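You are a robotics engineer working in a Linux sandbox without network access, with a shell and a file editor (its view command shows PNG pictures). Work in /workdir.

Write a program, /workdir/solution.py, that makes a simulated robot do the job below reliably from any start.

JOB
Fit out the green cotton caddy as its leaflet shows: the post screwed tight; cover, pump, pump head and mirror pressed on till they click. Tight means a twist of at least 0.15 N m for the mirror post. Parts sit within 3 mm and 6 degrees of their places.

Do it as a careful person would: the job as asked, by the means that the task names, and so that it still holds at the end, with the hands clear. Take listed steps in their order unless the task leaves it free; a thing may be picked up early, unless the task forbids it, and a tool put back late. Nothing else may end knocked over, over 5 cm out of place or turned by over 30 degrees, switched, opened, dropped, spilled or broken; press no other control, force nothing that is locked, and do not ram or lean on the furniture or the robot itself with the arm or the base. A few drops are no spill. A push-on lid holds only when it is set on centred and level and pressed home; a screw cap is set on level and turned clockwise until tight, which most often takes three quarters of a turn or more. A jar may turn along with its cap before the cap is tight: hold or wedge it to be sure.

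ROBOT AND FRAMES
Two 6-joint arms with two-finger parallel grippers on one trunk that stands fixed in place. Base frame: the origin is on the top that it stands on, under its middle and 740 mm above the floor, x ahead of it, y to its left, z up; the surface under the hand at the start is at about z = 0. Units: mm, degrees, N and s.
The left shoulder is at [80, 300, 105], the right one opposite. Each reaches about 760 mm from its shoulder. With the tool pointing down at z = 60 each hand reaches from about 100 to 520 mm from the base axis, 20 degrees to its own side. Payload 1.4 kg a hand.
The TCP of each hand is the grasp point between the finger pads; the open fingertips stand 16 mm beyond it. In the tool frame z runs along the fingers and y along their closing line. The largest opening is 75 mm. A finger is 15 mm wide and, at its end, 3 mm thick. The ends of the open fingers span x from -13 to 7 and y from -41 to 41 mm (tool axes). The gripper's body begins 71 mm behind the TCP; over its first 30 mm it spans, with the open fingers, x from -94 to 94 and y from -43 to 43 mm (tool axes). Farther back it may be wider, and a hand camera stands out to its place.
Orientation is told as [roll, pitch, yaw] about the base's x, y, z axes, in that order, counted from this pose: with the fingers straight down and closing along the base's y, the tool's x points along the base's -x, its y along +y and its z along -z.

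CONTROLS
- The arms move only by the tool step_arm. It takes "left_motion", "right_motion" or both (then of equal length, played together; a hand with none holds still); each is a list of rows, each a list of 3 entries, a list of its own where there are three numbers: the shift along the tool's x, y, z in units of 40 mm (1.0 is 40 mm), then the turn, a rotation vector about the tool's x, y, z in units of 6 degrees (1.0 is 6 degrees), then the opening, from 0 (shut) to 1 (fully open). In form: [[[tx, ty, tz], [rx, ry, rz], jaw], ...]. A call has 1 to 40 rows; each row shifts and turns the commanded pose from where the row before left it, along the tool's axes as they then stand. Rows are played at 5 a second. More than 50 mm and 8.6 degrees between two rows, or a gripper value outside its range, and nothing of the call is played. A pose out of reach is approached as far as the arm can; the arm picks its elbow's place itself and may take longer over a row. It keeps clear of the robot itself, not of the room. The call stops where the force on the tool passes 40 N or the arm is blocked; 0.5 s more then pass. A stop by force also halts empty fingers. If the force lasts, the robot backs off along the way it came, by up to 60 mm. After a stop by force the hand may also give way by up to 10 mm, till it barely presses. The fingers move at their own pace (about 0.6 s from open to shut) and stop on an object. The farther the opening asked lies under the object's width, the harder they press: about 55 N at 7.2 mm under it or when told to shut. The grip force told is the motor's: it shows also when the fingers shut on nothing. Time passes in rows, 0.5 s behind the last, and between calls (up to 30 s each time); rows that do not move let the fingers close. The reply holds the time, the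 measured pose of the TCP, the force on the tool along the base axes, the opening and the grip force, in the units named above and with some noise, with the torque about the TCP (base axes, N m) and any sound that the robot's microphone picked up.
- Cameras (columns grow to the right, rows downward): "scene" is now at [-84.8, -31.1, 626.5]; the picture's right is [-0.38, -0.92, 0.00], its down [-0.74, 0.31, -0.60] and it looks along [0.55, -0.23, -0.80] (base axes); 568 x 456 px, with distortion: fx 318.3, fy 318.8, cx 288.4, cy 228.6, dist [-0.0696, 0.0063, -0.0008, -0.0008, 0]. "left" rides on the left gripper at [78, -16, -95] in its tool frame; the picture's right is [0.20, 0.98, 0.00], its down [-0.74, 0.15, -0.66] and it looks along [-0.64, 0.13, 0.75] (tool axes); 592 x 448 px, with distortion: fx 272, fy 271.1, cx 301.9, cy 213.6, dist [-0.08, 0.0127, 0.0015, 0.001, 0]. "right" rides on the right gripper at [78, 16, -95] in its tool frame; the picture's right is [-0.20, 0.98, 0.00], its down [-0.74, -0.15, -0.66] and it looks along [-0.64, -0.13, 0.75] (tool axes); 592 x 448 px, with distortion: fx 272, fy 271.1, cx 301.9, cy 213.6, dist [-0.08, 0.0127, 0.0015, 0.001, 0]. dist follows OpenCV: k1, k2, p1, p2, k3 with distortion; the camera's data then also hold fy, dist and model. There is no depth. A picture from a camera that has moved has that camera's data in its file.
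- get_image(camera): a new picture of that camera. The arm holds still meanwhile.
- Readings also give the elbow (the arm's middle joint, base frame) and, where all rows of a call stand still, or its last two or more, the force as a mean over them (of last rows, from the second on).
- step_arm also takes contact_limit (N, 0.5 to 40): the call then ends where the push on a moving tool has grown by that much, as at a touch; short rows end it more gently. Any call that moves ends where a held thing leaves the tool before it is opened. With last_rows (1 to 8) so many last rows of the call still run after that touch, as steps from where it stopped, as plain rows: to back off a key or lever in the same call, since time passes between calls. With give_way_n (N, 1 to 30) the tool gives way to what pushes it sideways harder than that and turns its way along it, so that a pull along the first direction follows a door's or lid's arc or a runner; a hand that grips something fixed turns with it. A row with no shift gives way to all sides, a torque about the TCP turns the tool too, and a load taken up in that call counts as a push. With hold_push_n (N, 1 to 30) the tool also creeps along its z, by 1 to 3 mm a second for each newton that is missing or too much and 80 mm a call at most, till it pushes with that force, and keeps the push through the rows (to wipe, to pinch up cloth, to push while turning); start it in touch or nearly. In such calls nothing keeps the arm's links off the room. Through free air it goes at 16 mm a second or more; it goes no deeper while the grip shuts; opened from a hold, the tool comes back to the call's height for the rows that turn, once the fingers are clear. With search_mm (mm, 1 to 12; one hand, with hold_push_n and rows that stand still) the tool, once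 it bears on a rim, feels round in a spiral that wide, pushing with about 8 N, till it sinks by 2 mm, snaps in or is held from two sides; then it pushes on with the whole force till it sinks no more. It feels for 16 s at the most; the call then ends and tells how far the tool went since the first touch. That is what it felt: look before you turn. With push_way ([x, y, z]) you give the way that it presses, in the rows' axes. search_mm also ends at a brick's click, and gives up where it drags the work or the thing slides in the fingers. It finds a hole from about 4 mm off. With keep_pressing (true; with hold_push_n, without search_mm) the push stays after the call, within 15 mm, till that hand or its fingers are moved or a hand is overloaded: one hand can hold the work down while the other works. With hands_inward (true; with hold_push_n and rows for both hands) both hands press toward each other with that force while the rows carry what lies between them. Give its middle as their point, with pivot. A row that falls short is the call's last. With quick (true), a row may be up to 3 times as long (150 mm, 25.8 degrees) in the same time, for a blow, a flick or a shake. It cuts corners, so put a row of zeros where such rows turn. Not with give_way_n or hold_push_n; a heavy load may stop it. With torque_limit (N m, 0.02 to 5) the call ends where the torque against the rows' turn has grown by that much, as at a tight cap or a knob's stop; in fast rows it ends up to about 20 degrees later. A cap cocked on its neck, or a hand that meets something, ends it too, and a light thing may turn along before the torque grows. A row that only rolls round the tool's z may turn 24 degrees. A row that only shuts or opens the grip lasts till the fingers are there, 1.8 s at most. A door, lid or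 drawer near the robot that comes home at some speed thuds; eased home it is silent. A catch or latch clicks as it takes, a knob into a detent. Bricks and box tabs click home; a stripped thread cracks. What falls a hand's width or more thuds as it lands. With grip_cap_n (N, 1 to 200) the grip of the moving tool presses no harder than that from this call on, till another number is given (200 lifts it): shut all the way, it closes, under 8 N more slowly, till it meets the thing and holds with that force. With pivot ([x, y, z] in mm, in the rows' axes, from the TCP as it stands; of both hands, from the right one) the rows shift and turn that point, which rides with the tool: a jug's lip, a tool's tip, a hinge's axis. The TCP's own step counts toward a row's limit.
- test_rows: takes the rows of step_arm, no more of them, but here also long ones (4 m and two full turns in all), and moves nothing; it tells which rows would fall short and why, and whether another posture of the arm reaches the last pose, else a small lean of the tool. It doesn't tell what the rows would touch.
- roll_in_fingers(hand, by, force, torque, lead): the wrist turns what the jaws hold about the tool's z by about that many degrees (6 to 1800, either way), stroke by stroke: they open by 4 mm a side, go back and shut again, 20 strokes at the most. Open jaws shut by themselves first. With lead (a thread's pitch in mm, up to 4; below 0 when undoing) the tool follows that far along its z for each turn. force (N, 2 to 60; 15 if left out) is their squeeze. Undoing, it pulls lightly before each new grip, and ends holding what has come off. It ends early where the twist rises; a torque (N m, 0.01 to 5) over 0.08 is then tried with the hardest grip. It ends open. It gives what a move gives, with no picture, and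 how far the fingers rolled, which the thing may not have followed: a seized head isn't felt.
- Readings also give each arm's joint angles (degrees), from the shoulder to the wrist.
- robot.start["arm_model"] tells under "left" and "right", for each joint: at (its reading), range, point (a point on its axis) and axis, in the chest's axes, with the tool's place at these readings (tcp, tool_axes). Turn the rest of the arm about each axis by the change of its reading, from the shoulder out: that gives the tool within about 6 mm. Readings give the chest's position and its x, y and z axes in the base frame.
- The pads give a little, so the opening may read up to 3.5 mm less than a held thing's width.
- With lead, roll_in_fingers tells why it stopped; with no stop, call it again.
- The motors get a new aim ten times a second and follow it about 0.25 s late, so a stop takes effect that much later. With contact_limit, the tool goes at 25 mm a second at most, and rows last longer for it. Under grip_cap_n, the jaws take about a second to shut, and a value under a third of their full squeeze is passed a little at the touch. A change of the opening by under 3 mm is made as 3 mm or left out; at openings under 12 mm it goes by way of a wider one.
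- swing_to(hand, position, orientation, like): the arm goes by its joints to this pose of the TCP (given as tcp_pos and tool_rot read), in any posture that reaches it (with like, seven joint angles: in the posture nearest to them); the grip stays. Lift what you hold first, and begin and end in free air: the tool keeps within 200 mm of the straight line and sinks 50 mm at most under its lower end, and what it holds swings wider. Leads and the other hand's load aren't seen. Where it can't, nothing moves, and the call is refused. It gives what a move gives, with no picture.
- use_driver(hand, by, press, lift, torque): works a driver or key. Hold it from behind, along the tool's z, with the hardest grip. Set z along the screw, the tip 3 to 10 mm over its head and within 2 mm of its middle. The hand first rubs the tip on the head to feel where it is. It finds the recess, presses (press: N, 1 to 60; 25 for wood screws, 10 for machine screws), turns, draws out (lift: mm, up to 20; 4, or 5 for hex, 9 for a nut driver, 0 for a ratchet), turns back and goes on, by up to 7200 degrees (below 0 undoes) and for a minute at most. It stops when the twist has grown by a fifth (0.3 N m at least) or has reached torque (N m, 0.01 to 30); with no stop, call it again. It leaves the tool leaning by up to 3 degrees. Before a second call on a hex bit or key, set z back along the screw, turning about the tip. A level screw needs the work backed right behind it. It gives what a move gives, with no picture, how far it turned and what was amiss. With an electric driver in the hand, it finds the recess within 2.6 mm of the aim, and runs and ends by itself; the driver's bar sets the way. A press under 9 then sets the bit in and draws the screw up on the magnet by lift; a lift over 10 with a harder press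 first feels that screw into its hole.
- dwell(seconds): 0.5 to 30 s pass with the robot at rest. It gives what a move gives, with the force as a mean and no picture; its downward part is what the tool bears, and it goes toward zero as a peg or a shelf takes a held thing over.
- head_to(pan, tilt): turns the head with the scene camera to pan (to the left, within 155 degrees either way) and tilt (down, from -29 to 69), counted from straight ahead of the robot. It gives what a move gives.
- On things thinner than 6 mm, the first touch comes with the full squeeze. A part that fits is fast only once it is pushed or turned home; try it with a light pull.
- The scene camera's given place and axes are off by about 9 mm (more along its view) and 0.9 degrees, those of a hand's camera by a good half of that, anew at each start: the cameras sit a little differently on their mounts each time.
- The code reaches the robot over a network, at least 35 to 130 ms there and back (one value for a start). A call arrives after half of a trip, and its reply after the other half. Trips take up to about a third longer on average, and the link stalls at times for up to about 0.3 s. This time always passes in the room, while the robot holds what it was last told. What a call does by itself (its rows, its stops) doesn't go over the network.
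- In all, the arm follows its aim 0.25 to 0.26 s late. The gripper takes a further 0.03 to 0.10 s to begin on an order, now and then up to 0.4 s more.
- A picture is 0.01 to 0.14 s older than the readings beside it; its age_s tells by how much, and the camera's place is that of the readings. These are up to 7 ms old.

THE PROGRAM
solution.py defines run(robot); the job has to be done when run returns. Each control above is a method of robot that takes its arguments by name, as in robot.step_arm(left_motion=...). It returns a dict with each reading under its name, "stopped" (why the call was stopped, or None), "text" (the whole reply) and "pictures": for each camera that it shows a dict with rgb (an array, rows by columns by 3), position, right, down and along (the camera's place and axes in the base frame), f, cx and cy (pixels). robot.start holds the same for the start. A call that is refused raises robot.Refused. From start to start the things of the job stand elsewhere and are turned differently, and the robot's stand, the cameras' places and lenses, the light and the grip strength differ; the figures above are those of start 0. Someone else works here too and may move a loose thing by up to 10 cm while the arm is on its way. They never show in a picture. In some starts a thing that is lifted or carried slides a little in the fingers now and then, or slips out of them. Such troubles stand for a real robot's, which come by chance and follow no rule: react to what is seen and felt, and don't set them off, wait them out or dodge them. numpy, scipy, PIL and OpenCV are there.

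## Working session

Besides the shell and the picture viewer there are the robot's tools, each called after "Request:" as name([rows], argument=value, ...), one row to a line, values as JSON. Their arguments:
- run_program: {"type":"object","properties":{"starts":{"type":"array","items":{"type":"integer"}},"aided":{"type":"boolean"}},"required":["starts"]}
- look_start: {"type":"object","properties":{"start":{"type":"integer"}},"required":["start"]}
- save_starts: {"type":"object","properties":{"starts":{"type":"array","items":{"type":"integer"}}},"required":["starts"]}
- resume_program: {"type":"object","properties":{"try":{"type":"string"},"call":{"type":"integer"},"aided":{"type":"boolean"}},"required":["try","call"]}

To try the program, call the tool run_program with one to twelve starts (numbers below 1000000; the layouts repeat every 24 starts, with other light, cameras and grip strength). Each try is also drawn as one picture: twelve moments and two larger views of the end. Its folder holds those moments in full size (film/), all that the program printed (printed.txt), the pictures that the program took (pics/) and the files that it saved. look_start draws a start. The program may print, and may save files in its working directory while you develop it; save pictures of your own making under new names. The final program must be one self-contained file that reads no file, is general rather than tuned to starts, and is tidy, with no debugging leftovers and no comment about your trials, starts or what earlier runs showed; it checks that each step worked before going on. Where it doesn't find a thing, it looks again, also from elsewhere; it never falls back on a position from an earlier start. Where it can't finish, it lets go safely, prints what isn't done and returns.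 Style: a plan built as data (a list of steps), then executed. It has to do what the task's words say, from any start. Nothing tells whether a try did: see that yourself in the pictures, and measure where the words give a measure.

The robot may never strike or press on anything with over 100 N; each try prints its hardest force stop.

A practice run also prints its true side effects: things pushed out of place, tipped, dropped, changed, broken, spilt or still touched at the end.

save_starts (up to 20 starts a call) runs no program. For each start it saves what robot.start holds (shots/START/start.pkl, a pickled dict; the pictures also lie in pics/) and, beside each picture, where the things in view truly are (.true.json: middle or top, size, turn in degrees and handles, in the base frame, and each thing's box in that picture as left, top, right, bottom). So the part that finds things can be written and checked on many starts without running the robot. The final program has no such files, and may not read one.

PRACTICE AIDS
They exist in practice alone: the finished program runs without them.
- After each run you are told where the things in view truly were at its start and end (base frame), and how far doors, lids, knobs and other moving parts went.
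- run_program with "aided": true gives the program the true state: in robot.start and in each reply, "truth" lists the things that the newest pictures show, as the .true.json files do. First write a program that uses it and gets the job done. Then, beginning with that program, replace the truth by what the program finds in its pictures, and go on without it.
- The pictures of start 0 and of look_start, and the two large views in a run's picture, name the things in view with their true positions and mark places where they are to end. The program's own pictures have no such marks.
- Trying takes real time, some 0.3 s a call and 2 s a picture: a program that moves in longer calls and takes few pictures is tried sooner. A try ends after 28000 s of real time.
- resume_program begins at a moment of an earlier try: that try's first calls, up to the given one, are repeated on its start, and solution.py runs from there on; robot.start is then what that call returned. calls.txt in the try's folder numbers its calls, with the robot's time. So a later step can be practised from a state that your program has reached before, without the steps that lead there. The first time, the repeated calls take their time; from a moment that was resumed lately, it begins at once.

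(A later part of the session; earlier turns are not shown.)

```bash
cd /workdir; ls; ls src dev runs; wc -l src/*.py dev/*.py
```

```text
dev
pics
runs
shots
solution.py
src
start0
v
dev:
a4.py
armfit.py
armfit2.py
armfit3.py
armfit4.py
ba.pkl
ba.py
base.py
bill.py
build.sh
cadfit.py
cal.pkl
carve.py
dims.py
e1.py
e2.py
e3.py
e4.py
explore_head.py
fing.py
hooks.py
lib.py
mkviews.py
sheet.py
t1.py
t2.py
t3.py
t4.py
views.pkl
vis0.py
x1.py
x2.py

runs:
002_start1
003_start0
004_start0
005_start2
006_start2
006_start3
007_start0
007_start3
007_start7
007_start9
008_start0
008_start2
009_start18
009_start8

src:
10_geom.py
20_shapes.py
25_things.py
27_plan.py
30_pictures.py
40_arms.py
50_room.py
55_choice.py
60_setup.py
70_job.py
    83 src/10_geom.py
   160 src/20_shapes.py
    41 src/25_things.py
    48 src/27_plan.py
   253 src/30_pictures.py
   214 src/40_arms.py
   108 src/50_room.py
    47 src/55_choice.py
    52 src/60_setup.py
   216 src/70_job.py
    15 dev/a4.py
    22 dev/armfit.py
    47 dev/armfit2.py
    38 dev/armfit3.py
    23 dev/armfit4.py
    56 dev/ba.py
    44 dev/base.py
    11 dev/bill.py
    89 dev/cadfit.py
    36 dev/carve.py
    47 dev/dims.py
    13 dev/e1.py
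    32 dev/e2.py
    43 dev/e3.py
    20 dev/e4.py
    26 dev/explore_head.py
    51 dev/fing.py
    49 dev/hooks.py
    17 dev/lib.py
    17 dev/mkviews.py
    11 dev/sheet.py
    21 dev/t1.py
    22 dev/t2.py
    11 dev/t3.py
    22 dev/t4.py
    17 dev/vis0.py
    30 dev/x1.py
    24 dev/x2.py
  2076 total
```

```bash
cd /workdir; cat src/10_geom.py src/20_shapes.py src/25_things.py src/27_plan.py
```

```text
"""Fit out the cotton caddy as its leaflet shows.

The things are found by matching shape models to the pictures. Each arm is first calibrated against the caddy.
Then PLAN is worked off: a part is fetched, measured in the fingers, set in its place and checked there.
Lengths are in mm and angles in degrees; a pose is a 4 x 4 matrix.
"""
from collections import namedtuple
from itertools import product

import cv2
import numpy as np
from numpy.linalg import inv, norm
from scipy.optimize import least_squares
from scipy.spatial.transform import Rotation


class Trouble(Exception):
    """Something did not go as it should."""


# ---------------------------------------------------------------- poses

def pose(place=(0, 0, 0), turn=(0, 0, 0)):
    """The pose with this place and this rotation vector (or matrix); both may be stacks."""
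    place, turn = np.asarray(place, float), np.asarray(turn, float)
    if turn.shape != (3, 3):
        turn = Rotation.from_rotvec(turn, degrees=True).as_matrix()
    result = np.zeros(np.broadcast_shapes(place.shape[:-1], turn.shape[:-2]) + (4, 4))
    result[..., :3, :3], result[..., :3, 3], result[..., 3, 3] = turn, place, 1
    return result


def spin(axis, angle):
    """A turn about the x, y or z axis (0, 1, 2); the angle may be an array."""
    angle = np.radians(angle)
    result = np.tile(np.eye(4), np.shape(angle) + (1, 1))
    a, b = (axis + 1) % 3, (axis + 2) % 3
    result[..., a, a] = result[..., b, b] = np.cos(angle)
    result[..., b, a], result[..., a, b] = np.sin(angle), -np.sin(angle)
    return result


def twist(frame):
    """The place and the rotation vector of a pose, as six numbers."""
    return np.concatenate([frame[..., :3, 3], Rotation.from_matrix(frame[..., :3, :3]).as_rotvec(degrees=True)], -1)


def untwist(six):
    return pose(six[:3], six[3:])


def moved(frame, points):
    return points @ frame[:3, :3].T + frame[:3, 3]


def raised(frame, height):
    return pose((0, 0, height)) @ frame


def heading(frame):
    return np.degrees(np.arctan2(frame[1, 0], frame[0, 0]))


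def lean(frame):
    """How far the z axis of a pose is from upright."""
    return np.degrees(np.arccos(np.clip(frame[2, 2], -1, 1)))


def wrap(angle, period=360):
    return (angle + period / 2) % period - period / 2


def unit(vectors):
    return vectors / (norm(vectors, axis=-1, keepdims=True) + 1e-9)


def between(start, end, step=25, turn=6):
    """Poses on the straight way from start (left out) to end."""
    shift, angle = end[:3, 3] - start[:3, 3], twist(inv(start) @ end)[3:]
    count = int(max(1, np.ceil(norm(shift) / step), np.ceil(norm(angle) / turn)))
    return [pose(shift * k) @ start @ pose(turn=angle * k) for k in np.arange(1, count + 1) / count]


# ---------------------------------------------------------------- shapes

def compass(angles):
    return np.stack([np.cos(angles), np.sin(angles)], -1)


class Solid:
    """A convex piece between two level sections, each (z, half x, half y, corner radius, middle x, middle y).

    A bore is a hole, open at its top. rims tells whether the lower and the upper section show as edges.
    """
    AROUND = np.linspace(0, 2 * np.pi, 145) + 1e-4

    def __init__(self, low, high, paint, bore=False, rims=(True, True), frame=np.eye(4)):
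        self.low, self.high = np.array(low, float), np.array(high, float)
        self.paint, self.bore, self.rims, self.frame = paint, bore, rims, frame
        caps = [[0, 0, -1, low[0]], [0, 0, 1, -high[0]]]
        self.planes = np.vstack([self.walls(self.AROUND[:-1:6]), caps]) @ inv(frame)
        self.fine_walls = self.walls(self.AROUND)

    def points(self, angles, share):
        """The wall's points that face these ways, this share of the way up."""
        z, hx, hy, corner, x, y = self.low + share * (self.high - self.low)
        ways = compass(angles)
        flat = np.sign(ways) * [hx - corner, hy - corner] + corner * ways + [x, y]
        return np.c_[flat, np.full(len(flat), z)]

    def walls(self, angles):
        """The wall's tangent planes: a point lies outside where plane . (x, y, z, 1) > 0."""
        ways, low, high = compass(angles), self.points(angles, 0), self.points(angles, 1)
        normals = unit(np.c_[ways, -((high - low)[:, :2] * ways).sum(1) / (self.high[0] - self.low[0])])
        return np.c_[normals, -(normals * low).sum(1)]

    def ring(self, share, spacing):
        """Points evenly spread round a section, and the ways that they face."""
        line = self.points(self.AROUND, share)
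        length = np.r_[0, np.cumsum(norm(np.diff(line, axis=0), axis=1))]
        count = max(12, int(length[-1] / spacing))
        at = (np.arange(count) + .5) / count * length[-1]
        return np.stack([np.interp(at, length, c) for c in line.T], 1), np.interp(at, length, self.AROUND)

    def levels(self, spacing):
        count = max(1, round((self.high[0] - self.low[0]) / spacing))
        return (np.arange(count) + .5) / count

    def edges(self, eye, spacing):
        """The edges turned to the eye, as rows: point, way along, way out of the material, 1 on the outline."""
        eye = np.r_[moved(inv(self.frame), eye), 1]
        rows = [np.zeros((0, 10))]
        for share, cap_seen in ((0, eye[2] < self.low[0]), (1, eye[2] > self.high[0])):
            if not self.rims[share]:
                continue
            points, angles = self.ring(share, spacing)
            walls = self.walls(angles)
            facing = walls @ eye / norm(eye[:3] - points, axis=1)
            outline = ((facing > 0) != cap_seen) & (not self.bore)
            shown = (facing < -.25) | bool(share) if self.bore else (facing > 0) | cap_seen
            shown = shown & (outline | (abs(facing) > .12) | (facing > 0) & self.bore)
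            outward = walls[:, :3] * (-1 if self.bore else 1) + [0, 0, 2 * share - 1]
            along = np.c_[compass(angles + np.pi / 2), 0 * angles]
            rows.append(np.c_[points, along, outward, outline][shown])
        facing = self.fine_walls @ eye
        for k in np.flatnonzero(facing[1:] * facing[:-1] < 0) if not self.bore else ():
            angle = self.AROUND[k:k + 1] + np.diff(self.AROUND[:2]) * facing[k] / (facing[k] - facing[k + 1])
            low, high = self.points(angle, 0)[0], self.points(angle, 1)[0]
            for share in self.levels(spacing):
                rows.append([np.r_[low + share * (high - low), unit(high - low), self.fine_walls[k, :3], 1]])
        rows = np.vstack(rows)
        turn = self.frame[:3, :3].T
        return np.c_[moved(self.frame, rows[:, :3]), rows[:, 3:6] @ turn, rows[:, 6:9] @ turn, rows[:, 9]]

    def skin(self, spacing):
        """Points spread over the surface, as rows: point, normal."""
        rows = []
        for share in self.levels(spacing):
            points, angles = self.ring(share, spacing)
            rows.append(np.c_[points, self.walls(angles)[:, :3]])
        for share, section in enumerate((self.low, self.high)):
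            middle, count = section[[4, 5, 0]], max(1, round(min(section[1:3]) / spacing))
            for scale in (np.arange(count) + .5) / count:
                points = middle + scale * (self.ring(share, spacing / scale)[0] - middle)
                rows.append(np.c_[points, np.tile([0, 0, 2 * share - 1], (len(points), 1))])
        rows = np.vstack(rows)
        return np.c_[moved(self.frame, rows[:, :3]), rows[:, 3:] @ self.frame[:3, :3].T]


def drum(z0, z1, r0, paint, r1=None, at=(0, 0), **more):
    r1 = r1 or r0
    return Solid((z0, r0, r0, r0, *at), (z1, r1, r1, r1, *at), paint, **more)


def block(z0, z1, hx, hy, paint, corner=.5, at=(0, 0), **more):
    return Solid((z0, hx, hy, corner, *at), (z1, hx, hy, corner, *at), paint, **more)


def hidden(points, eye, planes):
    """Which points the solids with these planes (solids x planes x 4) hide from the eye."""
    if not len(planes):
        return np.zeros(len(points), bool)
    here = np.einsum('spk,nk->nsp', planes[..., :3], points, optimize=True) + planes[..., 3] + .35
    there = planes[..., :3] @ eye + planes[..., 3] + .35
    crossing = here / np.where(here == there, 1e-9, here - there)
    enter = np.where(here > 0, np.where(there > 0, 2, crossing), 0).max(2)
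    leave = np.where((here <= 0) & (there > 0), crossing, 1).min(2)
    return (enter < leave).any(1)


class Shape:
    """A thing's solids, in its own frame: the origin is the middle of its foot, z is its axis."""

    def __init__(self, *solids):
        self.solids, self.paints = solids, np.array([s.paint for s in solids])
        self.planes = np.array([s.planes for s in solids if not s.bore])
        self.opaque = self.planes[[s.paint != 'clear' for s in solids if not s.bore]]
        self.hull = np.vstack([moved(s.frame, s.ring(share, 6)[0]) for s in solids if not s.bore
                               for share in np.r_[0, s.levels(8), 1]])
        self.height, self.radius = self.hull[:, 2].max(), norm(self.hull[:, :2], axis=1).max()
        self.skins = [s.skin(max(4, self.radius / 7)) for s in solids]

    def in_sight(self, points, eye):
        """Which of its points the thing itself leaves in sight; those in a bore are seen through its mouth."""
        points = points.copy()
        for solid in self.solids:
            if solid.bore and eye[2] > solid.high[0]:
                rise = (solid.high[0] + .4 - points[:, 2:]) / (eye[2] - points[:, 2:] + 1e-9)
                mouth = points + (eye - points) * rise
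                inside = (np.c_[points, np.ones(len(points))] @ solid.planes.T).max(1) < .1
                inside &= (np.c_[mouth, np.ones(len(points))] @ solid.planes[:-2].T).max(1) < .1
                points[inside] = mouth[inside]
        return ~hidden(points, eye, self.opaque)

    def edges(self, eye, spacing):
        """The edges in sight (rows as Solid.edges gives them) and the number of each one's solid."""
        rows = [s.edges(eye, spacing) for s in self.solids]
        owners, rows = np.repeat(np.arange(len(rows)), [len(r) for r in rows]), np.vstack(rows)
        shown = self.in_sight(rows[:, :3], eye)
        beyond = rows[:, :3] + 1.5 * unit(rows[:, 6:9])
        rows[:, 9] *= ~hidden(beyond + unit(beyond - eye) * 300, eye, self.planes)
        return rows[shown], owners[shown]

    def faces(self, eye):
        """Points of the surface in sight, and the number of each one's solid."""
        rows = [skin[(unit(eye - skin[:, :3]) * skin[:, 3:]).sum(1) > (2 if s.bore else .3), :3]
                for s, skin in zip(self.solids, self.skins)]
        owners, points = np.repeat(np.arange(len(rows)), [len(r) for r in rows]), np.vstack(rows)
        shown = self.in_sight(points, eye)
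        return points[shown], owners[shown]


def hand_shape(opening):
    """Both fingers as the hand's camera sees them, in the tool's frame."""
    levels = [(-61, -92, 31), (-43, -60, 19.3), (-23, -35, 10.9), (-3, -20.7, 5), (9, -11, 2.9), (13, -4, 2.6)]
    solids = []
    for side in (1, -1):
        cuts = [(z, (6.6 - back) / 2, thick / 2, .3, (6.6 + back) / 2, side * (opening + thick) / 2)
                for z, back, thick in levels]
        solids += [Solid(a, b, 'black', rims=(False, b is cuts[-1])) for a, b in zip(cuts, cuts[1:])]
    return Shape(*solids)


def spatula_shape():
    cuts = [(z, half, 2, .5, 0, 0) for z, half in ((0, 6.2), (60, 6.2), (68.3, 8.9), (81.4, 8.9), (87.7, 4.9))]
    return Shape(*[Solid(a, b, 'orange', rims=(a is cuts[0], b is cuts[-1])) for a, b in zip(cuts, cuts[1:])])


SMOOTH = (False, False)
DISC = pose((0, 0, 48)) @ spin(0, 90)
SHAPES = {
    'caddy': Shape(block(0, 17.1, 135, 42.9, 'green', 13),
                   drum(4.2, 17.1, 29.8, 'green', at=(-97, 0), bore=True),
                   drum(4.2, 17.1, 27.8, 'green', at=(-28, 0), bore=True),
                   block(4.2, 17.1, 20.9, 20.9, 'green', at=(34, 0), bore=True),
                   drum(4.2, 17.1, 6.2, 'green', at=(79, -28.2), bore=True, rims=(False, True)),
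                   block(4.2, 17.1, 7, 2.4, 'green', at=(114, -28.2), bore=True, rims=(False, True)),
                   drum(17.1, 31, 2.5, 'brass', at=(99, 13))),
    'rack': Shape(block(0, 43.5, 104, 23, 'wood', 1)),
    'dish': Shape(drum(0, 12.3, 25.7, 'pink'), drum(2.5, 12.3, 23, 'pink', bore=True)),
    'post': Shape(drum(0, 12.2, 11.9, 'brass'), drum(12.2, 69.3, 4.8, 'brass'), drum(69.3, 87, 10.7, 'brass'),
                  drum(87, 96, 2.8, 'brass')),
    'bottle': Shape(block(0, 57, 19.6, 19.6, 'amber', 1.5), drum(57, 68.3, 10.4, 'amber'),
                    drum(57, 68.3, 5.6, 'amber', bore=True, rims=(False, True))),
    'pot': Shape(drum(0, 29.5, 26.8, 'wood'), drum(29.5, 39, 24.3, 'wood'), drum(3, 39, 21.4, 'wood', bore=True)),
    'tube': Shape(drum(0, 77.5, 28.8, 'clear')),
    'pads': Shape(drum(0, 29, 25, 'cotton')),
    'bundle': Shape(drum(0, 19, 18.5, 'cotton', rims=(True, False)), drum(19, 52.5, 20.2, 'blue'),
                    drum(52.5, 71.5, 18.5, 'cotton', rims=(False, True))),
    'pump': Shape(drum(0, 40, 2, 'white'), drum(40, 54.2, 14.5, 'white'), drum(54.2, 60.2, 6.2, 'white'),
                  drum(60.2, 68.5, 3.8, 'white')),
    'cover': Shape(drum(0, 53.3, 26.8, 'clear')),
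    'head': Shape(drum(0, 12.4, 9, 'black'), drum(12.4, 20.6, 16.8, 'black')),
    'lid': Shape(drum(0, 7, 25, 'wood'), drum(7, 12.5, 28.8, 'wood'), drum(12.5, 27.2, 8.7, 'wood')),
    'spatula': spatula_shape(),
    'brush': Shape(drum(0, 62, 5.6, 'purple'), drum(62, 77, 6.5, 'brass'),
                   drum(77, 95.7, 6.8, 'tan', 11.6, rims=SMOOTH), drum(95.7, 101.4, 11.6, 'tan', 10.7, rims=SMOOTH),
                   drum(101.4, 107, 10.7, 'tan', 3.9, rims=SMOOTH)),
    'mirror': Shape(drum(0, 17, 6.8, 'black', rims=(True, False)), drum(-4.7, 4.7, 31.6, 'black', frame=DISC),
                    drum(-5.2, 5.2, 28.7, 'glass', frame=DISC)),
    'cup': Shape(drum(0, 50, 22, 'teal')),
}


# ---------------------------------------------------------------- the plan

# A grip: the width between the fingers, the height on the part's axis at which they meet it, how far beyond the TCP
# that is, the squeeze (N), the turns about the axis that leave it the same grip (None: any) and the tilts to try.
Grip = namedtuple('Grip', 'width height depth force turns tilts')
TILTS = (10, 5, 15, 0, 20, 25, 30, 35)
GRIPS = {
    'dish': Grip(52, 11, 10, 20, None, TILTS),
    'post': Grip(22, 78, 3, 30, None, (0,)),
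    'pot': Grip(54, 27, 7, 25, None, TILTS),
    'bottle': Grip(40, 47, 3, 30, (0, 90, 180, 270), TILTS),
    'tube': Grip(58, 66, 2, 15, None, TILTS),
    'pads': Grip(50, 25, 8, 6, None, TILTS),
    'bundle': Grip(41, 57, 3, 12, None, TILTS),
    'pump': Grip(29, 50.5, 9, 50, None, TILTS),
    'cover': Grip(54, 42, 3, 30, None, TILTS),
    'head': Grip(34, 16.5, 6, 50, None, TILTS),
    'lid': Grip(18, 22.5, 8, 20, None, TILTS),
    'spatula': Grip(4, 72, 2, 25, (0, 180), TILTS),
    'brush': Grip(23, 95, 2, 20, None, TILTS),
    'mirror': Grip(64, 48, 0, 50, (90, 270), TILTS),
}

# A step: the part, the thing that takes it, its seat in that thing's frame, how far above the seat it first meets
# that thing, and how it is finished: set down, let slide down from 'short' above the seat, pressed or screwed.
Step = namedtuple('Step', 'part host seat entry finish short', defaults=(0,))
PLAN = [
    Step('dish', 'caddy', (99, 13, 18), 14, 'set'),
    Step('post', 'caddy', (99, 13, 21), 11, 'screw'),
    Step('pot', 'caddy', (-28, 0, 4), 14, 'set'),
    Step('bottle', 'caddy', (34, 0, 4), 14, 'set'),
    Step('tube', 'caddy', (-97, 0, 4), 14, 'set'),
    Step('pads 1', 'tube', (0, 0, 3), 75, 'set', 61),
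    Step('pads 2', 'tube', (0, 0, 33), 45, 'set', 31),
    Step('bundle', 'pot', (0, 0, 3), 37, 'set'),
    Step('pump', 'bottle', (0, 0, 29), 40, 'press'),
    Step('cover', 'pot', (0, 0, 30), 46, 'press'),
    Step('head', 'pump', (0, 0, 60), 9, 'press'),
    Step('lid', 'tube', (0, 0, 71), 7, 'set'),
    Step('spatula', 'caddy', (114, -28.2, 4), 14, 'set'),
    Step('brush', 'caddy', (79, -28.2, 4), 14, 'set'),
    Step('mirror', 'post', (0, 0, 87), 10, 'press'),
]
RACK_TOP = 44
RACK_SEATS = {'pump': ((-78, 0, 4), 0), 'brush': ((-28, 0, 24), 0), 'spatula': ((22, 0, 24), 0),
              'mirror': ((79, 0, 44), 90)}
```

```bash
cd /workdir; cat src/30_pictures.py
```

```text
# ---------------------------------------------------------------- pictures

TABLE = np.float32([131, 107, 78])
# The ranges of log brightness, log red / green and log blue / green, where the table has the colour TABLE.
PAINTS = {
    'green': ((3.7, 5.3), (-.45, -.18), (-.28, -.06)),
    'pink': ((4.2, 5.4), (.22, .48), (-.07, .12)),
    'brass': ((3.5, 5.0), (.2, .55), (-2.2, -.58)),
    'amber': ((3.5, 4.9), (.38, .75), (-1.3, -.36)),
    'orange': ((3.8, 5.0), (.38, .75), (-1.3, -.44)),
    'wood': ((3.6, 5.3), (.17, .33), (-.65, -.38)),
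    'clear': ((4.4, 5.4), (-.06, .11), (-.15, .1)),
    'cotton': ((4.7, 6.0), (-.05, .05), (-.05, .07)),
    'white': ((4.6, 6.0), (-.05, .06), (-.07, .07)),
    'blue': ((4.1, 5.1), (-.5, -.15), (.08, .35)),
    'purple': ((3.7, 4.7), (.22, .6), (.1, .8)),
    'tan': ((4.1, 5.0), (.13, .26), (-.19, -.06)),
    'black': ((2.5, 4.15), (-.1, .1), (-.14, .15)),
    'teal': ((3.3, 5.0), (-2.5, -.6), (-.15, .2)),
}
OPPONENT = np.float32([[.3, .59, .11], [.9, -.9, 0], [.35, .35, -.7]]).T
Edges = namedtuple('Edges', 'points pixels normals outline paints')
Match = namedtuple('Match', 'pose edges colour seen')


def sample(image, pixels):
    """The image's values at these pixels; zero outside it."""
    flat = pixels.reshape(-1, 2).astype(np.float32)
    padded = np.vstack([flat, np.zeros((512 - len(flat) % 512, 2), np.float32)]).reshape(-1, 512, 2)
    values = cv2.remap(image, padded, None, cv2.INTER_LINEAR).reshape((-1,) + image.shape[2:])
    return values[:len(flat)].reshape(pixels.shape[:-1] + image.shape[2:])


def blur(image, sigma):
    return cv2.GaussianBlur(image, (0, 0), sigma)


class Picture:
    """A picture, the pose of its camera and the solids known to stand in the way."""

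    def __init__(self, data, camera, gain=None):
        self.data, self.camera, self.blockers, self.maps = data, camera, np.zeros((0, 26, 4)), {}
        self.rgb = blur(data['rgb'].astype(np.float32), .6)
        self.gain = self.table_gain() if gain is None else gain
        self.rgb *= self.gain
        self.tone = self.rgb @ OPPONENT
        logs = np.log(blur(self.rgb, .6) + 6)
        self.hue = np.dstack([logs.mean(2), logs[..., 0] - logs[..., 1], logs[..., 2] - logs[..., 1]])
        gx, gy = (cv2.Sobel(self.tone, -1, k, 1 - k, scale=1 / 8) for k in (1, 0))
        xx, xy, yy = (gx * gx).sum(2), (gx * gy).sum(2), (gy * gy).sum(2)
        self.lines = np.dstack([xx - yy, 2 * xy]) / (blur(xx + yy, 1.2) * 1.5 + 9)[..., None]

    def table_gain(self):
        """The gains that give the table top its usual colour."""
        spots = np.mgrid[140:500:6, -400:240:6, 0:1].reshape(3, -1).T
        colours = sample(self.rgb, self.project(spots)) + 1
        red, green, blue = colours.T
        wooden = (red > 1.12 * green) & (green > 1.08 * blue) & (red < 1.7 * green) & (green < 1.9 * blue)
        if wooden.sum() < 100:
            raise Trouble('the table is not in the picture')
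        return TABLE / np.median(colours[wooden], 0)

    def project(self, points, frame=np.eye(4)):
        seen = moved(inv(self.camera) @ frame, points)
        x, y = np.moveaxis(seen[..., :2] / np.maximum(seen[..., 2:], 1), -1, 0)
        k1, k2, p1, p2 = self.data['dist'][:4]
        r2 = np.minimum(x * x + y * y, 3)
        scale = 1 + k1 * r2 + k2 * r2 * r2
        u = x * scale + 2 * p1 * x * y + p2 * (r2 + 2 * x * x)
        v = y * scale + 2 * p2 * x * y + p1 * (r2 + 2 * y * y)
        return np.stack([self.data['f'] * u + self.data['cx'], self.data['fy'] * v + self.data['cy']], -1)

    def eye(self, frame):
        return moved(inv(frame), self.camera[:3, 3])

    def unblocked(self, points, frame):
        """Which points of a thing at this pose are in the picture and behind no blocker."""
        pixels = self.project(points, frame)
        inside = ((pixels > 4) & (pixels < np.array(self.rgb.shape[1::-1]) - 5)).all(1)
        return inside & ~hidden(moved(frame, points), self.camera[:3, 3], self.blockers)

    def edges(self, shape, frame, spacing=4):
        """The edges that a shape at this pose would show, about this many pixels apart."""
        eye = self.eye(frame)
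        rows, owners = shape.edges(eye, max(1.5, spacing * norm(eye - [0, 0, shape.height / 2]) / self.data['f']))
        points = rows[:, :3]
        across = unit(np.cross(rows[:, 3:6], points - eye))
        across *= np.sign((across * rows[:, 6:9]).sum(1, keepdims=True))
        pixels = self.project(points, frame)
        normals = unit(self.project(points + .1 * rows[:, 3:6], frame) - pixels)[:, ::-1] * [1, -1]
        normals *= np.sign(((self.project(points + .1 * across, frame) - pixels) * normals).sum(1, keepdims=True))
        return Edges(points, pixels, normals, rows[:, 9] > 0, shape.paints[owners])

    def faces(self, shape, frame):
        """Points of the painted faces that a shape at this pose would show, and their paints."""
        points, owners = shape.faces(self.eye(frame))
        painted = np.isin(shape.paints[owners], list(PAINTS))
        return points[painted], shape.paints[owners][painted]

    def map(self, name, sigma=0):
        """The directions of the edges ('lines') or how well each pixel fits a paint, blurred by sigma."""
        if (name, sigma) not in self.maps:
            if sigma:
                image = blur(self.map(name), sigma)
            elif name == 'lines':
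                image = self.lines
            else:
                low, high = np.float32(PAINTS[name]).T
                off = np.maximum(0, np.maximum(low - self.hue, self.hue - high)) / np.float32([.15, .03, .035])
                image = np.exp(-.5 * (off * off).sum(2))
            self.maps[name, sigma] = image
        return self.maps[name, sigma]

    def painted(self, pixels, paints, sigma=0):
        """How well these pixels fit their paints; the last axis but one runs over the paints."""
        values = np.zeros(pixels.shape[:-1])
        for paint in set(paints) & set(PAINTS):
            values[..., paints == paint] = sample(self.map(paint, sigma), pixels[..., paints == paint, :])
        return values

    def score(self, edges, edge_pixels, face_pixels, paints, sigma):
        """How well the picture shows a thing whose edges and faces fall on these pixels; both may be stacks."""
        nx, ny = edges.normals.T
        lines = (sample(self.map('lines', sigma), edge_pixels) * np.c_[nx * nx - ny * ny, 2 * nx * ny]).sum(-1)
        outside = (edge_pixels + (2 + sigma) * edges.normals)[..., edges.outline, :]
        colour = mean(self.painted(face_pixels, paints, sigma / 2))
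        spill = mean(self.painted(outside, edges.paints[edges.outline], sigma / 2))
        return (1 + sigma / 2) * mean(lines) + .7 * (colour - .7 * spill)

    def peaks(self, edges, reach):
        """Where each edge point's normal crosses edges of the picture: their offsets and strengths."""
        offsets = np.arange(-reach - 1, reach + 1.1, .5)
        line = edges.pixels + offsets[:, None, None] * edges.normals
        tone = sum(sample(self.tone, line + k * edges.normals[:, ::-1] * [1, -1]) for k in (-1.2, 0, 1.2)) / 3
        slope = norm(tone[2:] - tone[:-2], axis=2)
        before, here, after = slope[:-2], slope[1:-1], slope[2:]
        place = offsets[2:-2, None] + .25 * (before - after) / np.minimum(before - 2 * here + after, -1e-6)
        strength = (here >= before) & (here > after)
        strength = strength * here ** 2 / (here ** 2 + 9 + .05 * slope.max(0) ** 2)
        inside = self.painted(line[2:-2] - 2 * edges.normals, edges.paints)
        plain = ~edges.outline | (edges.paints == 'clear')
        return np.clip(place, -50, 50), strength * np.where(plain, 1, .35 + .65 * inside)


def mean(values):
    return values.sum(-1) / max(1, values.shape[-1])


def keep(edges, which):
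    return Edges(*(column[which] for column in edges))


class Fit:
    """Fits the pose of a shape to pictures, starting from a guess with this spread (shifts, then turns).

    The spread counts along the axes and about the origin of the pose 'about'.
    """

    def __init__(self, pictures, shape, guess, spread, about=None, floor=-1):
        self.pictures, self.shape, self.floor = pictures, shape, floor
        self.about = guess if about is None else about
        self.local = inv(self.about) @ guess
        self.basis = np.diag(spread)[np.flatnonzero(spread)]
        self.state = np.zeros(len(self.basis))

    def pose(self, change=0):
        return self.about @ untwist((self.state + change) @ self.basis) @ self.local

    def shown(self, picture, points):
        return picture.unblocked(points, self.pose()) & (moved(self.pose(), points)[:, 2] > self.floor)

    def edges(self, picture, spacing):
        edges = picture.edges(self.shape, self.pose(), spacing)
        return keep(edges, self.shown(picture, edges.points))

    def faces(self, picture):
        points, paints = picture.faces(self.shape, self.pose())
        shown = self.shown(picture, points)
        return points[shown], paints[shown]

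    def motion(self, picture, points):
        """The points' pixels, and how they move with each number of the state."""
        pixels = picture.project(points, self.pose())
        return pixels, np.array([picture.project(points, self.pose(change)) - pixels
                                 for change in np.eye(len(self.state)) * .01]) * 100

    def search(self, rounds=((1.2, 3), (.6, 2), (.3, 1.3), (.15, 1))):
        """Tries many poses in a narrowing cloud."""
        random = np.random.default_rng(0)
        count = len(self.state)
        cloud = np.eye(count)
        for number, (width, sigma) in enumerate(rounds):
            changes = random.multivariate_normal(np.zeros(count), cloud * width ** 2, 300 * count)
            changes[0] = 0
            score = -.01 * ((self.state + changes) ** 2).sum(1)
            for picture in self.pictures:
                edges, (points, paints) = self.edges(picture, 7), self.faces(picture)
                step = 1 + len(points) // 80
                pixels = [at + np.tensordot(changes, motion, 1) for at, motion in
                          (self.motion(picture, edges.points), self.motion(picture, points[::step]))]
                score += picture.score(edges, *pixels, paints[::step], sigma)
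            best = changes[np.argsort(-score)[:8 * count]]
            self.state = self.state + best[0]
            cloud = (best - best[0]).T @ (best - best[0]) / len(best) / width ** 2 * 4 + .01 * np.eye(count)
        return self

    def refine(self, passes=((2, 1.5, 1.2), (1, .8, .6, .6))):
        """Draws the shape's edges on to those of the pictures."""
        for sigmas in passes:
            place, strength, rates = [], [], []
            for picture in self.pictures:
                edges = self.edges(picture, 3)
                found = picture.peaks(edges, 5)
                place.append(found[0])
                strength.append(found[1])
                rates.append((self.motion(picture, edges.points)[1] * edges.normals).sum(2))
            place, strength, rates = np.hstack(place), np.hstack(strength), np.hstack(rates)
            change = np.zeros(len(self.state))
            for sigma in sigmas:
                pull = strength * np.exp(-.5 * ((place - change @ rates) / sigma) ** 2)
                total = pull.sum(0) + .15
                stiffness = (rates * pull.sum(0) / total) @ rates.T + np.eye(len(change))
                change = np.linalg.solve(stiffness, rates @ ((pull * place).sum(0) / total) - self.state)
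            self.state = self.state + change
        agreed = (strength * np.exp(-.5 * ((place - change @ rates) / .9) ** 2)).max(0)
        colours = [picture.painted(picture.project(points, self.pose()), paints)
                   for picture in self.pictures for points, paints in [self.faces(picture)]]
        return Match(self.pose(), mean(agreed), mean(np.hstack(colours)), len(agreed))


def candidates(picture, shape, level, area, turns=(0,), step=4, count=4):
    """The upright poses at this level and within this area (x0, x1, y0, y1) that best fit the picture."""
    tile = np.mgrid[-10:10, -10:10, 0:1].reshape(3, -1).T * step + [step / 2, step / 2, 0]
    rows = []
    for x, y, turn in product(np.arange(area[0] + 10 * step, area[1] + 10 * step, 20 * step),
                              np.arange(area[2] + 10 * step, area[3] + 10 * step, 20 * step), turns):
        middle = pose((x, y, 0))
        frame = pose((0, 0, level), (0, 0, turn))
        edges, (points, paints) = picture.edges(shape, middle @ frame, 5), picture.faces(shape, middle @ frame)
        skip = 1 + len(points) // 40
        pixels = [picture.project(moved(frame, p) + tile[:, None], middle) for p in (edges.points, points[::skip])]
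        rows.append(np.c_[picture.score(edges, *pixels, paints[::skip], step / 4), tile[:, :2] + [x, y],
                          np.full(len(tile), turn)])
    rows = np.vstack(rows)
    rows = rows[(rows[:, 1] < area[1]) & (rows[:, 2] < area[3])]
    found = []
    while len(rows) and len(found) < count:
        score, x, y, turn = rows[np.argmax(rows[:, 0])]
        found.append((score, pose((x, y, level), (0, 0, turn))))
        rows = rows[norm(rows[:, 1:3] - [x, y], axis=1) > 20]
    return found
```

```bash
cd /workdir; cat src/40_arms.py src/50_room.py
```

```text
# ---------------------------------------------------------------- arms

DOWN = spin(1, 180)
FRICTION = np.array([.3, .65, -.5, .33, .42, .33])     # the dead band of each joint, signed as it is shaken
STIFFNESS = np.array([1.4, 1.4, 1.4, .175, .175, .175])  # N m per degree
SAG = np.array([0, .04, 0, .3, .9, .2])                # degrees per N m that the encoders miss
SETTLE = (3.6, -3.1, 2.7, -2.3, 1.9, -1.6, 1.4, -1.2, 1, -.8, .5, 0)
GENTLE = (2, -1.8, 1.6, -1.4, 1.2, -1, .8, -.5, 0)
# The usual size and spread of an arm's errors: joint zeros, its foot's pose and its camera's pose.
USUAL_ERRORS = np.r_[0, 0, 0, 1.5, 0, 0, 0, 0, -4, .15, -.8, 0, np.zeros(6)]
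ERROR_SPREAD = np.r_[1, .5, .5, 2.5, 2, 2.5, 15, 15, 2.5, .25, .35, 1, 4, 4, 6, .35, .35, .35]


def tool_pose(place, yaw, tilt=0):
    """The tool pointing down, then tilted away from its camera and turned by yaw."""
    return pose(place) @ spin(2, yaw) @ spin(1, -tilt) @ DOWN


def camera_pose(data):
    left, _, right = np.linalg.svd(np.array([data['right'], data['down'], data['along']]).T)
    return pose(data['position'], left @ right)


class Arm:
    """One arm. Poses are true ones, as far as it is calibrated, unless they are called nominal."""

    def __init__(self, robot, side):
        self.robot, self.side, self.reply, self.opening = robot, side, robot.start, 75
        model, self.used = robot.start['arm_model'][side], [0, 1, 3, 4, 5, 6]
        points, axes, self.limits, at = (np.array(model[key])[self.used] for key in ('point', 'axis', 'range', 'at'))
        centre = points[5] + axes[5] * ((points[4] - points[5]) @ axes[5])
        links = np.diff(np.vstack([points[1:4], centre]), axis=0)
        self.foot = pose(np.r_[points[0, :2], points[1, 2]] + robot.start['chest position'])
        self.lengths = np.r_[norm(points[1, :2] - points[0, :2]), norm(links, axis=1)]
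        self.bend = np.degrees(np.arccos(unit(links[0]) @ unit(links[1]))) - at[2]
        self.flange = pose(np.array(model['tool_axes']) @ (model['tcp'] - centre))
        self.signs = np.where([1, 0, 0, 0, 1, 1], np.sign(axes[0, 2]), 1)
        self.lose_aim()
        self.mounts = [twist(inv(self.aim) @ camera_pose(robot.start['pictures'][side]))]
        self.mount = self.camera_in_hand = untwist(self.mounts[0])
        self.errors, self.gain = USUAL_ERRORS.copy(), None

    # ---- kinematics

    def chain(self, joints):
        """The nominal frames of the shoulder, the elbow, the two bends of the wrist and the tool."""
        q, (out, upper, fore, drop) = np.moveaxis(joints, -1, 0), self.lengths
        shoulder = self.foot @ spin(2, q[0]) @ pose((out, 0, 0)) @ spin(1, q[1])
        elbow = shoulder @ pose((0, 0, upper)) @ spin(1, q[2] + self.bend)
        wrist = elbow @ pose((0, 0, fore)) @ spin(1, q[3] - self.bend)
        side = wrist @ pose((0, 0, drop)) @ spin(0, q[4] - 90)
        return shoulder, elbow, wrist, side, side @ spin(2, q[5]) @ self.flange

    def solve(self, nominal):
        """The joint angles for a nominal pose of the tool; not numbers where it is out of reach."""
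        (out, upper, fore, drop), centre = self.lengths, inv(self.foot) @ nominal @ inv(self.flange)
        swing = np.degrees(np.arctan2(centre[..., 1, 3], centre[..., 0, 3]))
        m = spin(2, -swing) @ centre
        pitch = np.arctan2(m[..., 0, 2], m[..., 2, 2]) % (2 * np.pi)
        x, z = m[..., 0, 3] - out - drop * np.sin(pitch), m[..., 2, 3] - drop * np.cos(pitch)
        cosine = (x * x + z * z - upper ** 2 - fore ** 2) / (2 * upper * fore)
        elbow = np.arccos(np.where(abs(cosine) < .98, cosine, np.nan))
        shoulder = np.arctan2(x, z) - np.arctan2(fore * np.sin(elbow), upper + fore * np.cos(elbow))
        angles = [np.radians(swing), shoulder, elbow, pitch - shoulder - elbow,
                  np.arccos(m[..., 1, 2]), np.arctan2(m[..., 1, 0], m[..., 1, 1])]
        return np.degrees(np.stack(angles, -1)) + [0, 0, -self.bend, self.bend, 0, 0]

    def torques(self, joints, point, force):
        """The joint torques (N m) of a force on the hand at this point."""
        shoulder, elbow, wrist, side, tool = self.chain(joints)
        hinges = ((self.foot, 2), (shoulder, 1), (elbow, 1), (wrist, 1), (side, 0), (side, 2))
        return np.stack([(np.cross(point - frame[..., :3, 3], force) * frame[..., :3, axis]).sum(-1)
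                         for frame, axis in hinges], -1) / 1000

    def sag(self, joints):
        frames = self.chain(joints)
        at = [frame[..., :3, 3] for frame in frames[:4]] + [(frames[4] @ [-40, 0, -85, 1])[..., :3]]
        masses = (((at[0] + at[1]) / 2, 1.4), ((at[1] + at[2]) / 2, 1), ((at[2] + at[3]) / 2, .45), (at[3], .4),
                  (at[4], .7))
        return SAG * sum(self.torques(joints, point, [0, 0, -9.81 * mass]) * (np.arange(6) <= link + 1)
                         for link, (point, mass) in enumerate(masses))

    def foot_error(self, errors):
        return self.foot @ untwist(errors[6:12]) @ inv(self.foot)

    def camera_at(self, joints, errors=None):
        errors = self.errors if errors is None else errors
        nominal = self.chain(joints + errors[:6] + self.sag(joints))[-1]
        return self.foot_error(errors) @ nominal @ self.mount @ untwist(errors[12:])

    def tool_at(self, joints):
        return self.camera_at(joints) @ inv(self.camera_in_hand)

    def joints_for(self, tool):
        camera = inv(self.foot_error(self.errors)) @ tool @ self.camera_in_hand
        joints = self.solve(camera @ inv(self.mount @ untwist(self.errors[12:]))) - self.errors[:6]
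        return joints - self.sag(joints)

    def margin(self, joints):
        """How many degrees the joints are from their limits; below zero where the pose cannot be had."""
        room = np.minimum(joints - self.limits[:, 0], self.limits[:, 1] - joints).min(-1)
        folded = (joints[..., 2] - 132) / 2
        return np.nan_to_num(np.minimum(room, -folded), nan=-99)

    def calibrate(self, sights, caddy):
        """Fits the arm's errors to sights of the caddy (joints, its pose in the camera); gives each one's misfit."""
        joints, seen = (np.array(column) for column in zip(*sights))

        def misfits(scaled):
            cameras = self.camera_at(joints, USUAL_ERRORS + scaled * ERROR_SPREAD)
            return twist(inv(caddy) @ cameras @ seen) * [1, 1, 1, 2, 3, 3]

        def residuals(scaled):
            off = misfits(scaled) / .5
            return np.r_[(off / (1 + (off ** 2).mean(1, keepdims=True) / 9) ** .25).ravel(), scaled]

        best = least_squares(residuals, (self.errors - USUAL_ERRORS) / ERROR_SPREAD, max_nfev=15).x
        self.errors = USUAL_ERRORS + best * ERROR_SPREAD
        self.camera_in_hand = self.mount @ untwist(self.errors[12:])
        return norm(misfits(best), axis=1)

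    # ---- readings

    def reading(self, name):
        return np.array(self.reply[self.side + '_' + name])

    def joints(self):
        turn = Rotation.from_euler('xyz', self.reading('tool_rot'), degrees=True).as_matrix()
        middle = np.array([0, 0, 0, 0, 90, 0])
        angles = middle + self.signs * (self.reading('joint angles')[self.used] - middle)
        return (self.solve(pose(self.reading('tcp_pos'), turn) @ DOWN) + angles) / 2

    def tool(self):
        return self.tool_at(self.joints())

    def look(self):
        """A picture of the hand's camera, with the joint angles and the tool's pose that go with it."""
        data = self.robot.get_image(camera=self.side)['pictures'][self.side]
        joints = self.solve(camera_pose(data) @ inv(self.mount))
        picture = Picture(data, self.camera_at(joints))
        picture.joints, picture.tool = joints, self.tool_at(joints)
        picture.blockers = hand_shape(float(self.reading('width'))).planes @ inv(picture.tool)
        return picture

    # ---- motion

    def rows(self, path):
        """The rows that lead the aim through these joint angles, and where it then is."""
        rows, aim = [], self.aim
        for goal in self.chain(np.array(path))[-1]:
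            for step in between(aim, goal, 48, 8.4):
                shift = twist(inv(aim) @ step)
                rows.append([list(shift[:3] / 40), list(shift[3:] / 6), self.opening / 75])
                aim = step
        return rows, aim

    def send(self, rows, **options):
        self.reply = self.robot.step_arm(**{self.side + '_motion': rows}, **options)
        return self.reply

    def play(self, path, extra=0, **options):
        """Plays a path of joint angles, with the aim led by extra; tells whether it was played to its end."""
        if not np.isfinite(path).all():
            raise Trouble('a pose is out of reach')
        rows, self.aim = self.rows(path + extra)
        self.target = path[-1]
        for first in range(0, len(rows), 40):
            if self.send(rows[first:first + 40], **options)['stopped']:
                self.lose_aim()
                return False
        return True

    def lose_aim(self):
        self.target = self.joints()
        self.aim, self.aim_known = self.chain(self.target)[-1], False

    def line(self, goal, step=20):
        """The joint angles on the straight way to a pose of the tool."""
        return self.joints_for(np.array(between(self.tool_at(self.target), goal, step)))

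    def slide(self, goal, step=6, **options):
        """Goes straight to a pose, leading each joint by its friction."""
        path = self.line(goal, step)
        return self.play(path, .9 * abs(FRICTION) * np.tanh((path - self.joints()) / .2), **options)

    def push(self, point, forces):
        """Stays where it is and presses down through this point with one force after the other."""
        path = np.tile(self.target, (len(forces), 1))
        shakes = np.r_[np.resize([.8, -.8], len(forces) - 1), 0]
        bend = self.torques(self.target + self.errors[:6], moved(inv(self.foot_error(self.errors)), point), [0, 0, -1])
        return self.play(path, np.outer(forces, bend / STIFFNESS) + np.outer(shakes, FRICTION))

    def settle(self, goal, shakes=SETTLE, within=.7):
        """Comes to rest at a pose in free air, with a dying shake that works off the joints' friction."""
        for _ in range(3):
            path = self.line(goal)
            whole = self.play(np.vstack([path[:-1], np.tile(path[-1], (len(shakes), 1))]),
                              np.outer(np.r_[np.zeros(len(path) - 1), shakes], FRICTION))
            off = twist(inv(goal) @ self.tool())
            if whole and norm(off[:3]) < within and norm(off[3:]) < .5:
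                self.aim_known = True
                return
            share = .5 if self.aim_known and norm(off[:3]) < 2 else 1
            self.aim, self.aim_known = self.chain(path[-1] + share * (self.joints() - path[-1]))[-1], whole
        if norm(off[:3]) > 3:
            raise Trouble('the %s arm does not get to its pose' % self.side)

    def grip(self, opening, force=200):
        """Moves the fingers and gives the width at which they stop."""
        self.opening = min(75, opening)
        self.send([[[0, 0, 0], [0, 0, 0], self.opening / 75]] * 3, grip_cap_n=force)
        return float(self.reading('width'))


# ---------------------------------------------------------------- the room

LEAFLETS = Solid((0, 50, 700, 1, 575, 0), (300, 50, 700, 1, 755, 0), 'white')
FAR = 60


def kind(name):
    return name.split()[0]


def body_points(side):
    """Points on the gripper's body and on its camera, in the tool's frame."""
    lens = (80, 16 if side == 'right' else -16)
    solids = (block(-135, -58, 50, 45, 'black', at=(-43, 0)), block(-135, -104, 45, 25, 'black', at=(50, 0)),
              block(-116, -78, 19, 19, 'black', 8, lens))
    return np.vstack([np.vstack([s.skin(9)[:, :3], s.ring(1, 6)[0]]) for s in solids])


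BODIES = {side: body_points(side) for side in ('left', 'right')}
FINGERS = np.vstack([hand_shape(1).hull[::2], [[x, y, 16] for x in (-6, 0, 6.7) for y in (-3.5, -.5, .5, 3.5)]])


def hand_points(arm, opening):
    fingers = FINGERS + np.sign(FINGERS) * [0, (opening - 1) / 2, 0]
    return np.vstack([fingers[::-1], BODIES[arm.side][::2]])


class Room:
    """Where the things are believed to be, and how an arm gets about among them."""

    def __init__(self):
        self.poses = {}

    def blockers(self, without=()):
        return np.vstack([np.zeros((0, 26, 4))] + [SHAPES[kind(name)].opaque @ inv(frame)
                                                   for name, frame in self.poses.items() if name not in without])

    def distances(self, points, without=()):
        """How far each point is from the nearest thing, up to FAR."""
        points = np.c_[points, np.ones(len(points))]
        result = np.minimum(FAR, (points @ LEAFLETS.planes.T).max(1))
        for name, frame in self.poses.items():
            if name not in without:
                shape, local = SHAPES[kind(name)], points @ inv(frame).T
                near = (norm(local[:, :2], axis=1) < shape.radius + FAR) & (local[:, 2] < shape.height + FAR)
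                for planes in shape.planes:
                    result[near] = np.minimum(result[near], (local[near] @ planes.T).max(1, initial=-FAR))
        return result

    def clearance(self, arm, joints, points, without=()):
        """The least room round these points of the tool's frame, and round the arm, over a path of joint angles."""
        if arm.margin(joints).min() < 1.5:
            return -FAR
        tools, (_, elbow, wrist, side, _) = arm.tool_at(joints), arm.chain(joints)
        hand = (points @ tools[:, :3, :3].transpose(0, 2, 1) + tools[:, None, :3, 3]).reshape(-1, 3)
        links = np.vstack([(elbow + k * (wrist - elbow))[:, :3, 3] for k in np.linspace(0, 1, 7)] + [side[:, :3, 3]])
        return min(self.distances(hand, without).min(), 2 * (self.distances(links, without).min() - 40))

    def route(self, arm, goal, load=None, without=(), wanted=16):
        """The legs of a low, free way to a pose of the tool: up, across and down. load holds the points carried."""
        start = arm.tool_at(arm.target)
        points = np.vstack([hand_points(arm, float(arm.reading('width')))] + [load] * (load is not None))
        ends = [self.clearance(arm, arm.joints_for(end)[None], points, without) for end in (start, goal)]
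        best = (-FAR, None)
        for height in np.arange(min(start[2, 3], goal[2, 3]), 300, 15):
            up, down = (self.ascent(arm, end, height) for end in (start, goal))
            if up is None or down is None:
                break
            upright = min(wanted + 2 + self.clearance(arm, leg, points, without) - min(6, end)
                          for leg, end in zip((up, down), ends))
            for pull in (0, 15):
                across = self.sweep(arm, up[-1], down[-1], pull)
                floor = min((points @ tool[2, :3]).min() + tool[2, 3] for tool in arm.tool_at(across))
                room = min(self.clearance(arm, across, points, without), floor + 4, upright)
                if room > best[0]:
                    best = (room, [leg for leg in (up[1:], across[1:], down[-2::-1]) if len(leg)])
                if room >= wanted:
                    return best[1]
        if best[0] < 6:
            raise Trouble('there is no free way for the %s hand' % arm.side)
        return best[1]

    @staticmethod
    def ascent(arm, start, height):
        """Joint angles that take the tool up to this height; it tilts outward where the arm needs that."""
        path, tilt = [arm.joints_for(start)], 0
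        outward = unit(start[:3, 3] - arm.foot[:3, 3])
        axis = unit(np.cross(outward, [0, 0, 1]))
        for lift in np.linspace(0, height - start[2, 3], 2 + max(0, int((height - start[2, 3]) / 20)))[1:]:
            while lift > 0:
                joints = arm.joints_for(pose(start[:3, 3] + [0, 0, lift], axis * tilt) @ pose(turn=start[:3, :3]))
                if arm.margin(joints) >= 2.5:
                    path.append(joints)
                    break
                tilt += 2
                if tilt > 30:
                    return None

    @staticmethod
    def sweep(arm, start, end, pull):
        """Joint angles from start to end; pull draws the arm in and up on the way."""
        ends = arm.tool_at(np.array([start, end]))
        count = 2 + int(max(norm(ends[1, :3, 3] - ends[0, :3, 3]) / 25, abs(end - start).max() / 6))
        share = np.linspace(0, 1, count)[:, None]
        return start + share * (end - start) + np.sin(np.pi * share) * [0, -pull, .6 * pull, 0, 0, 0]
```

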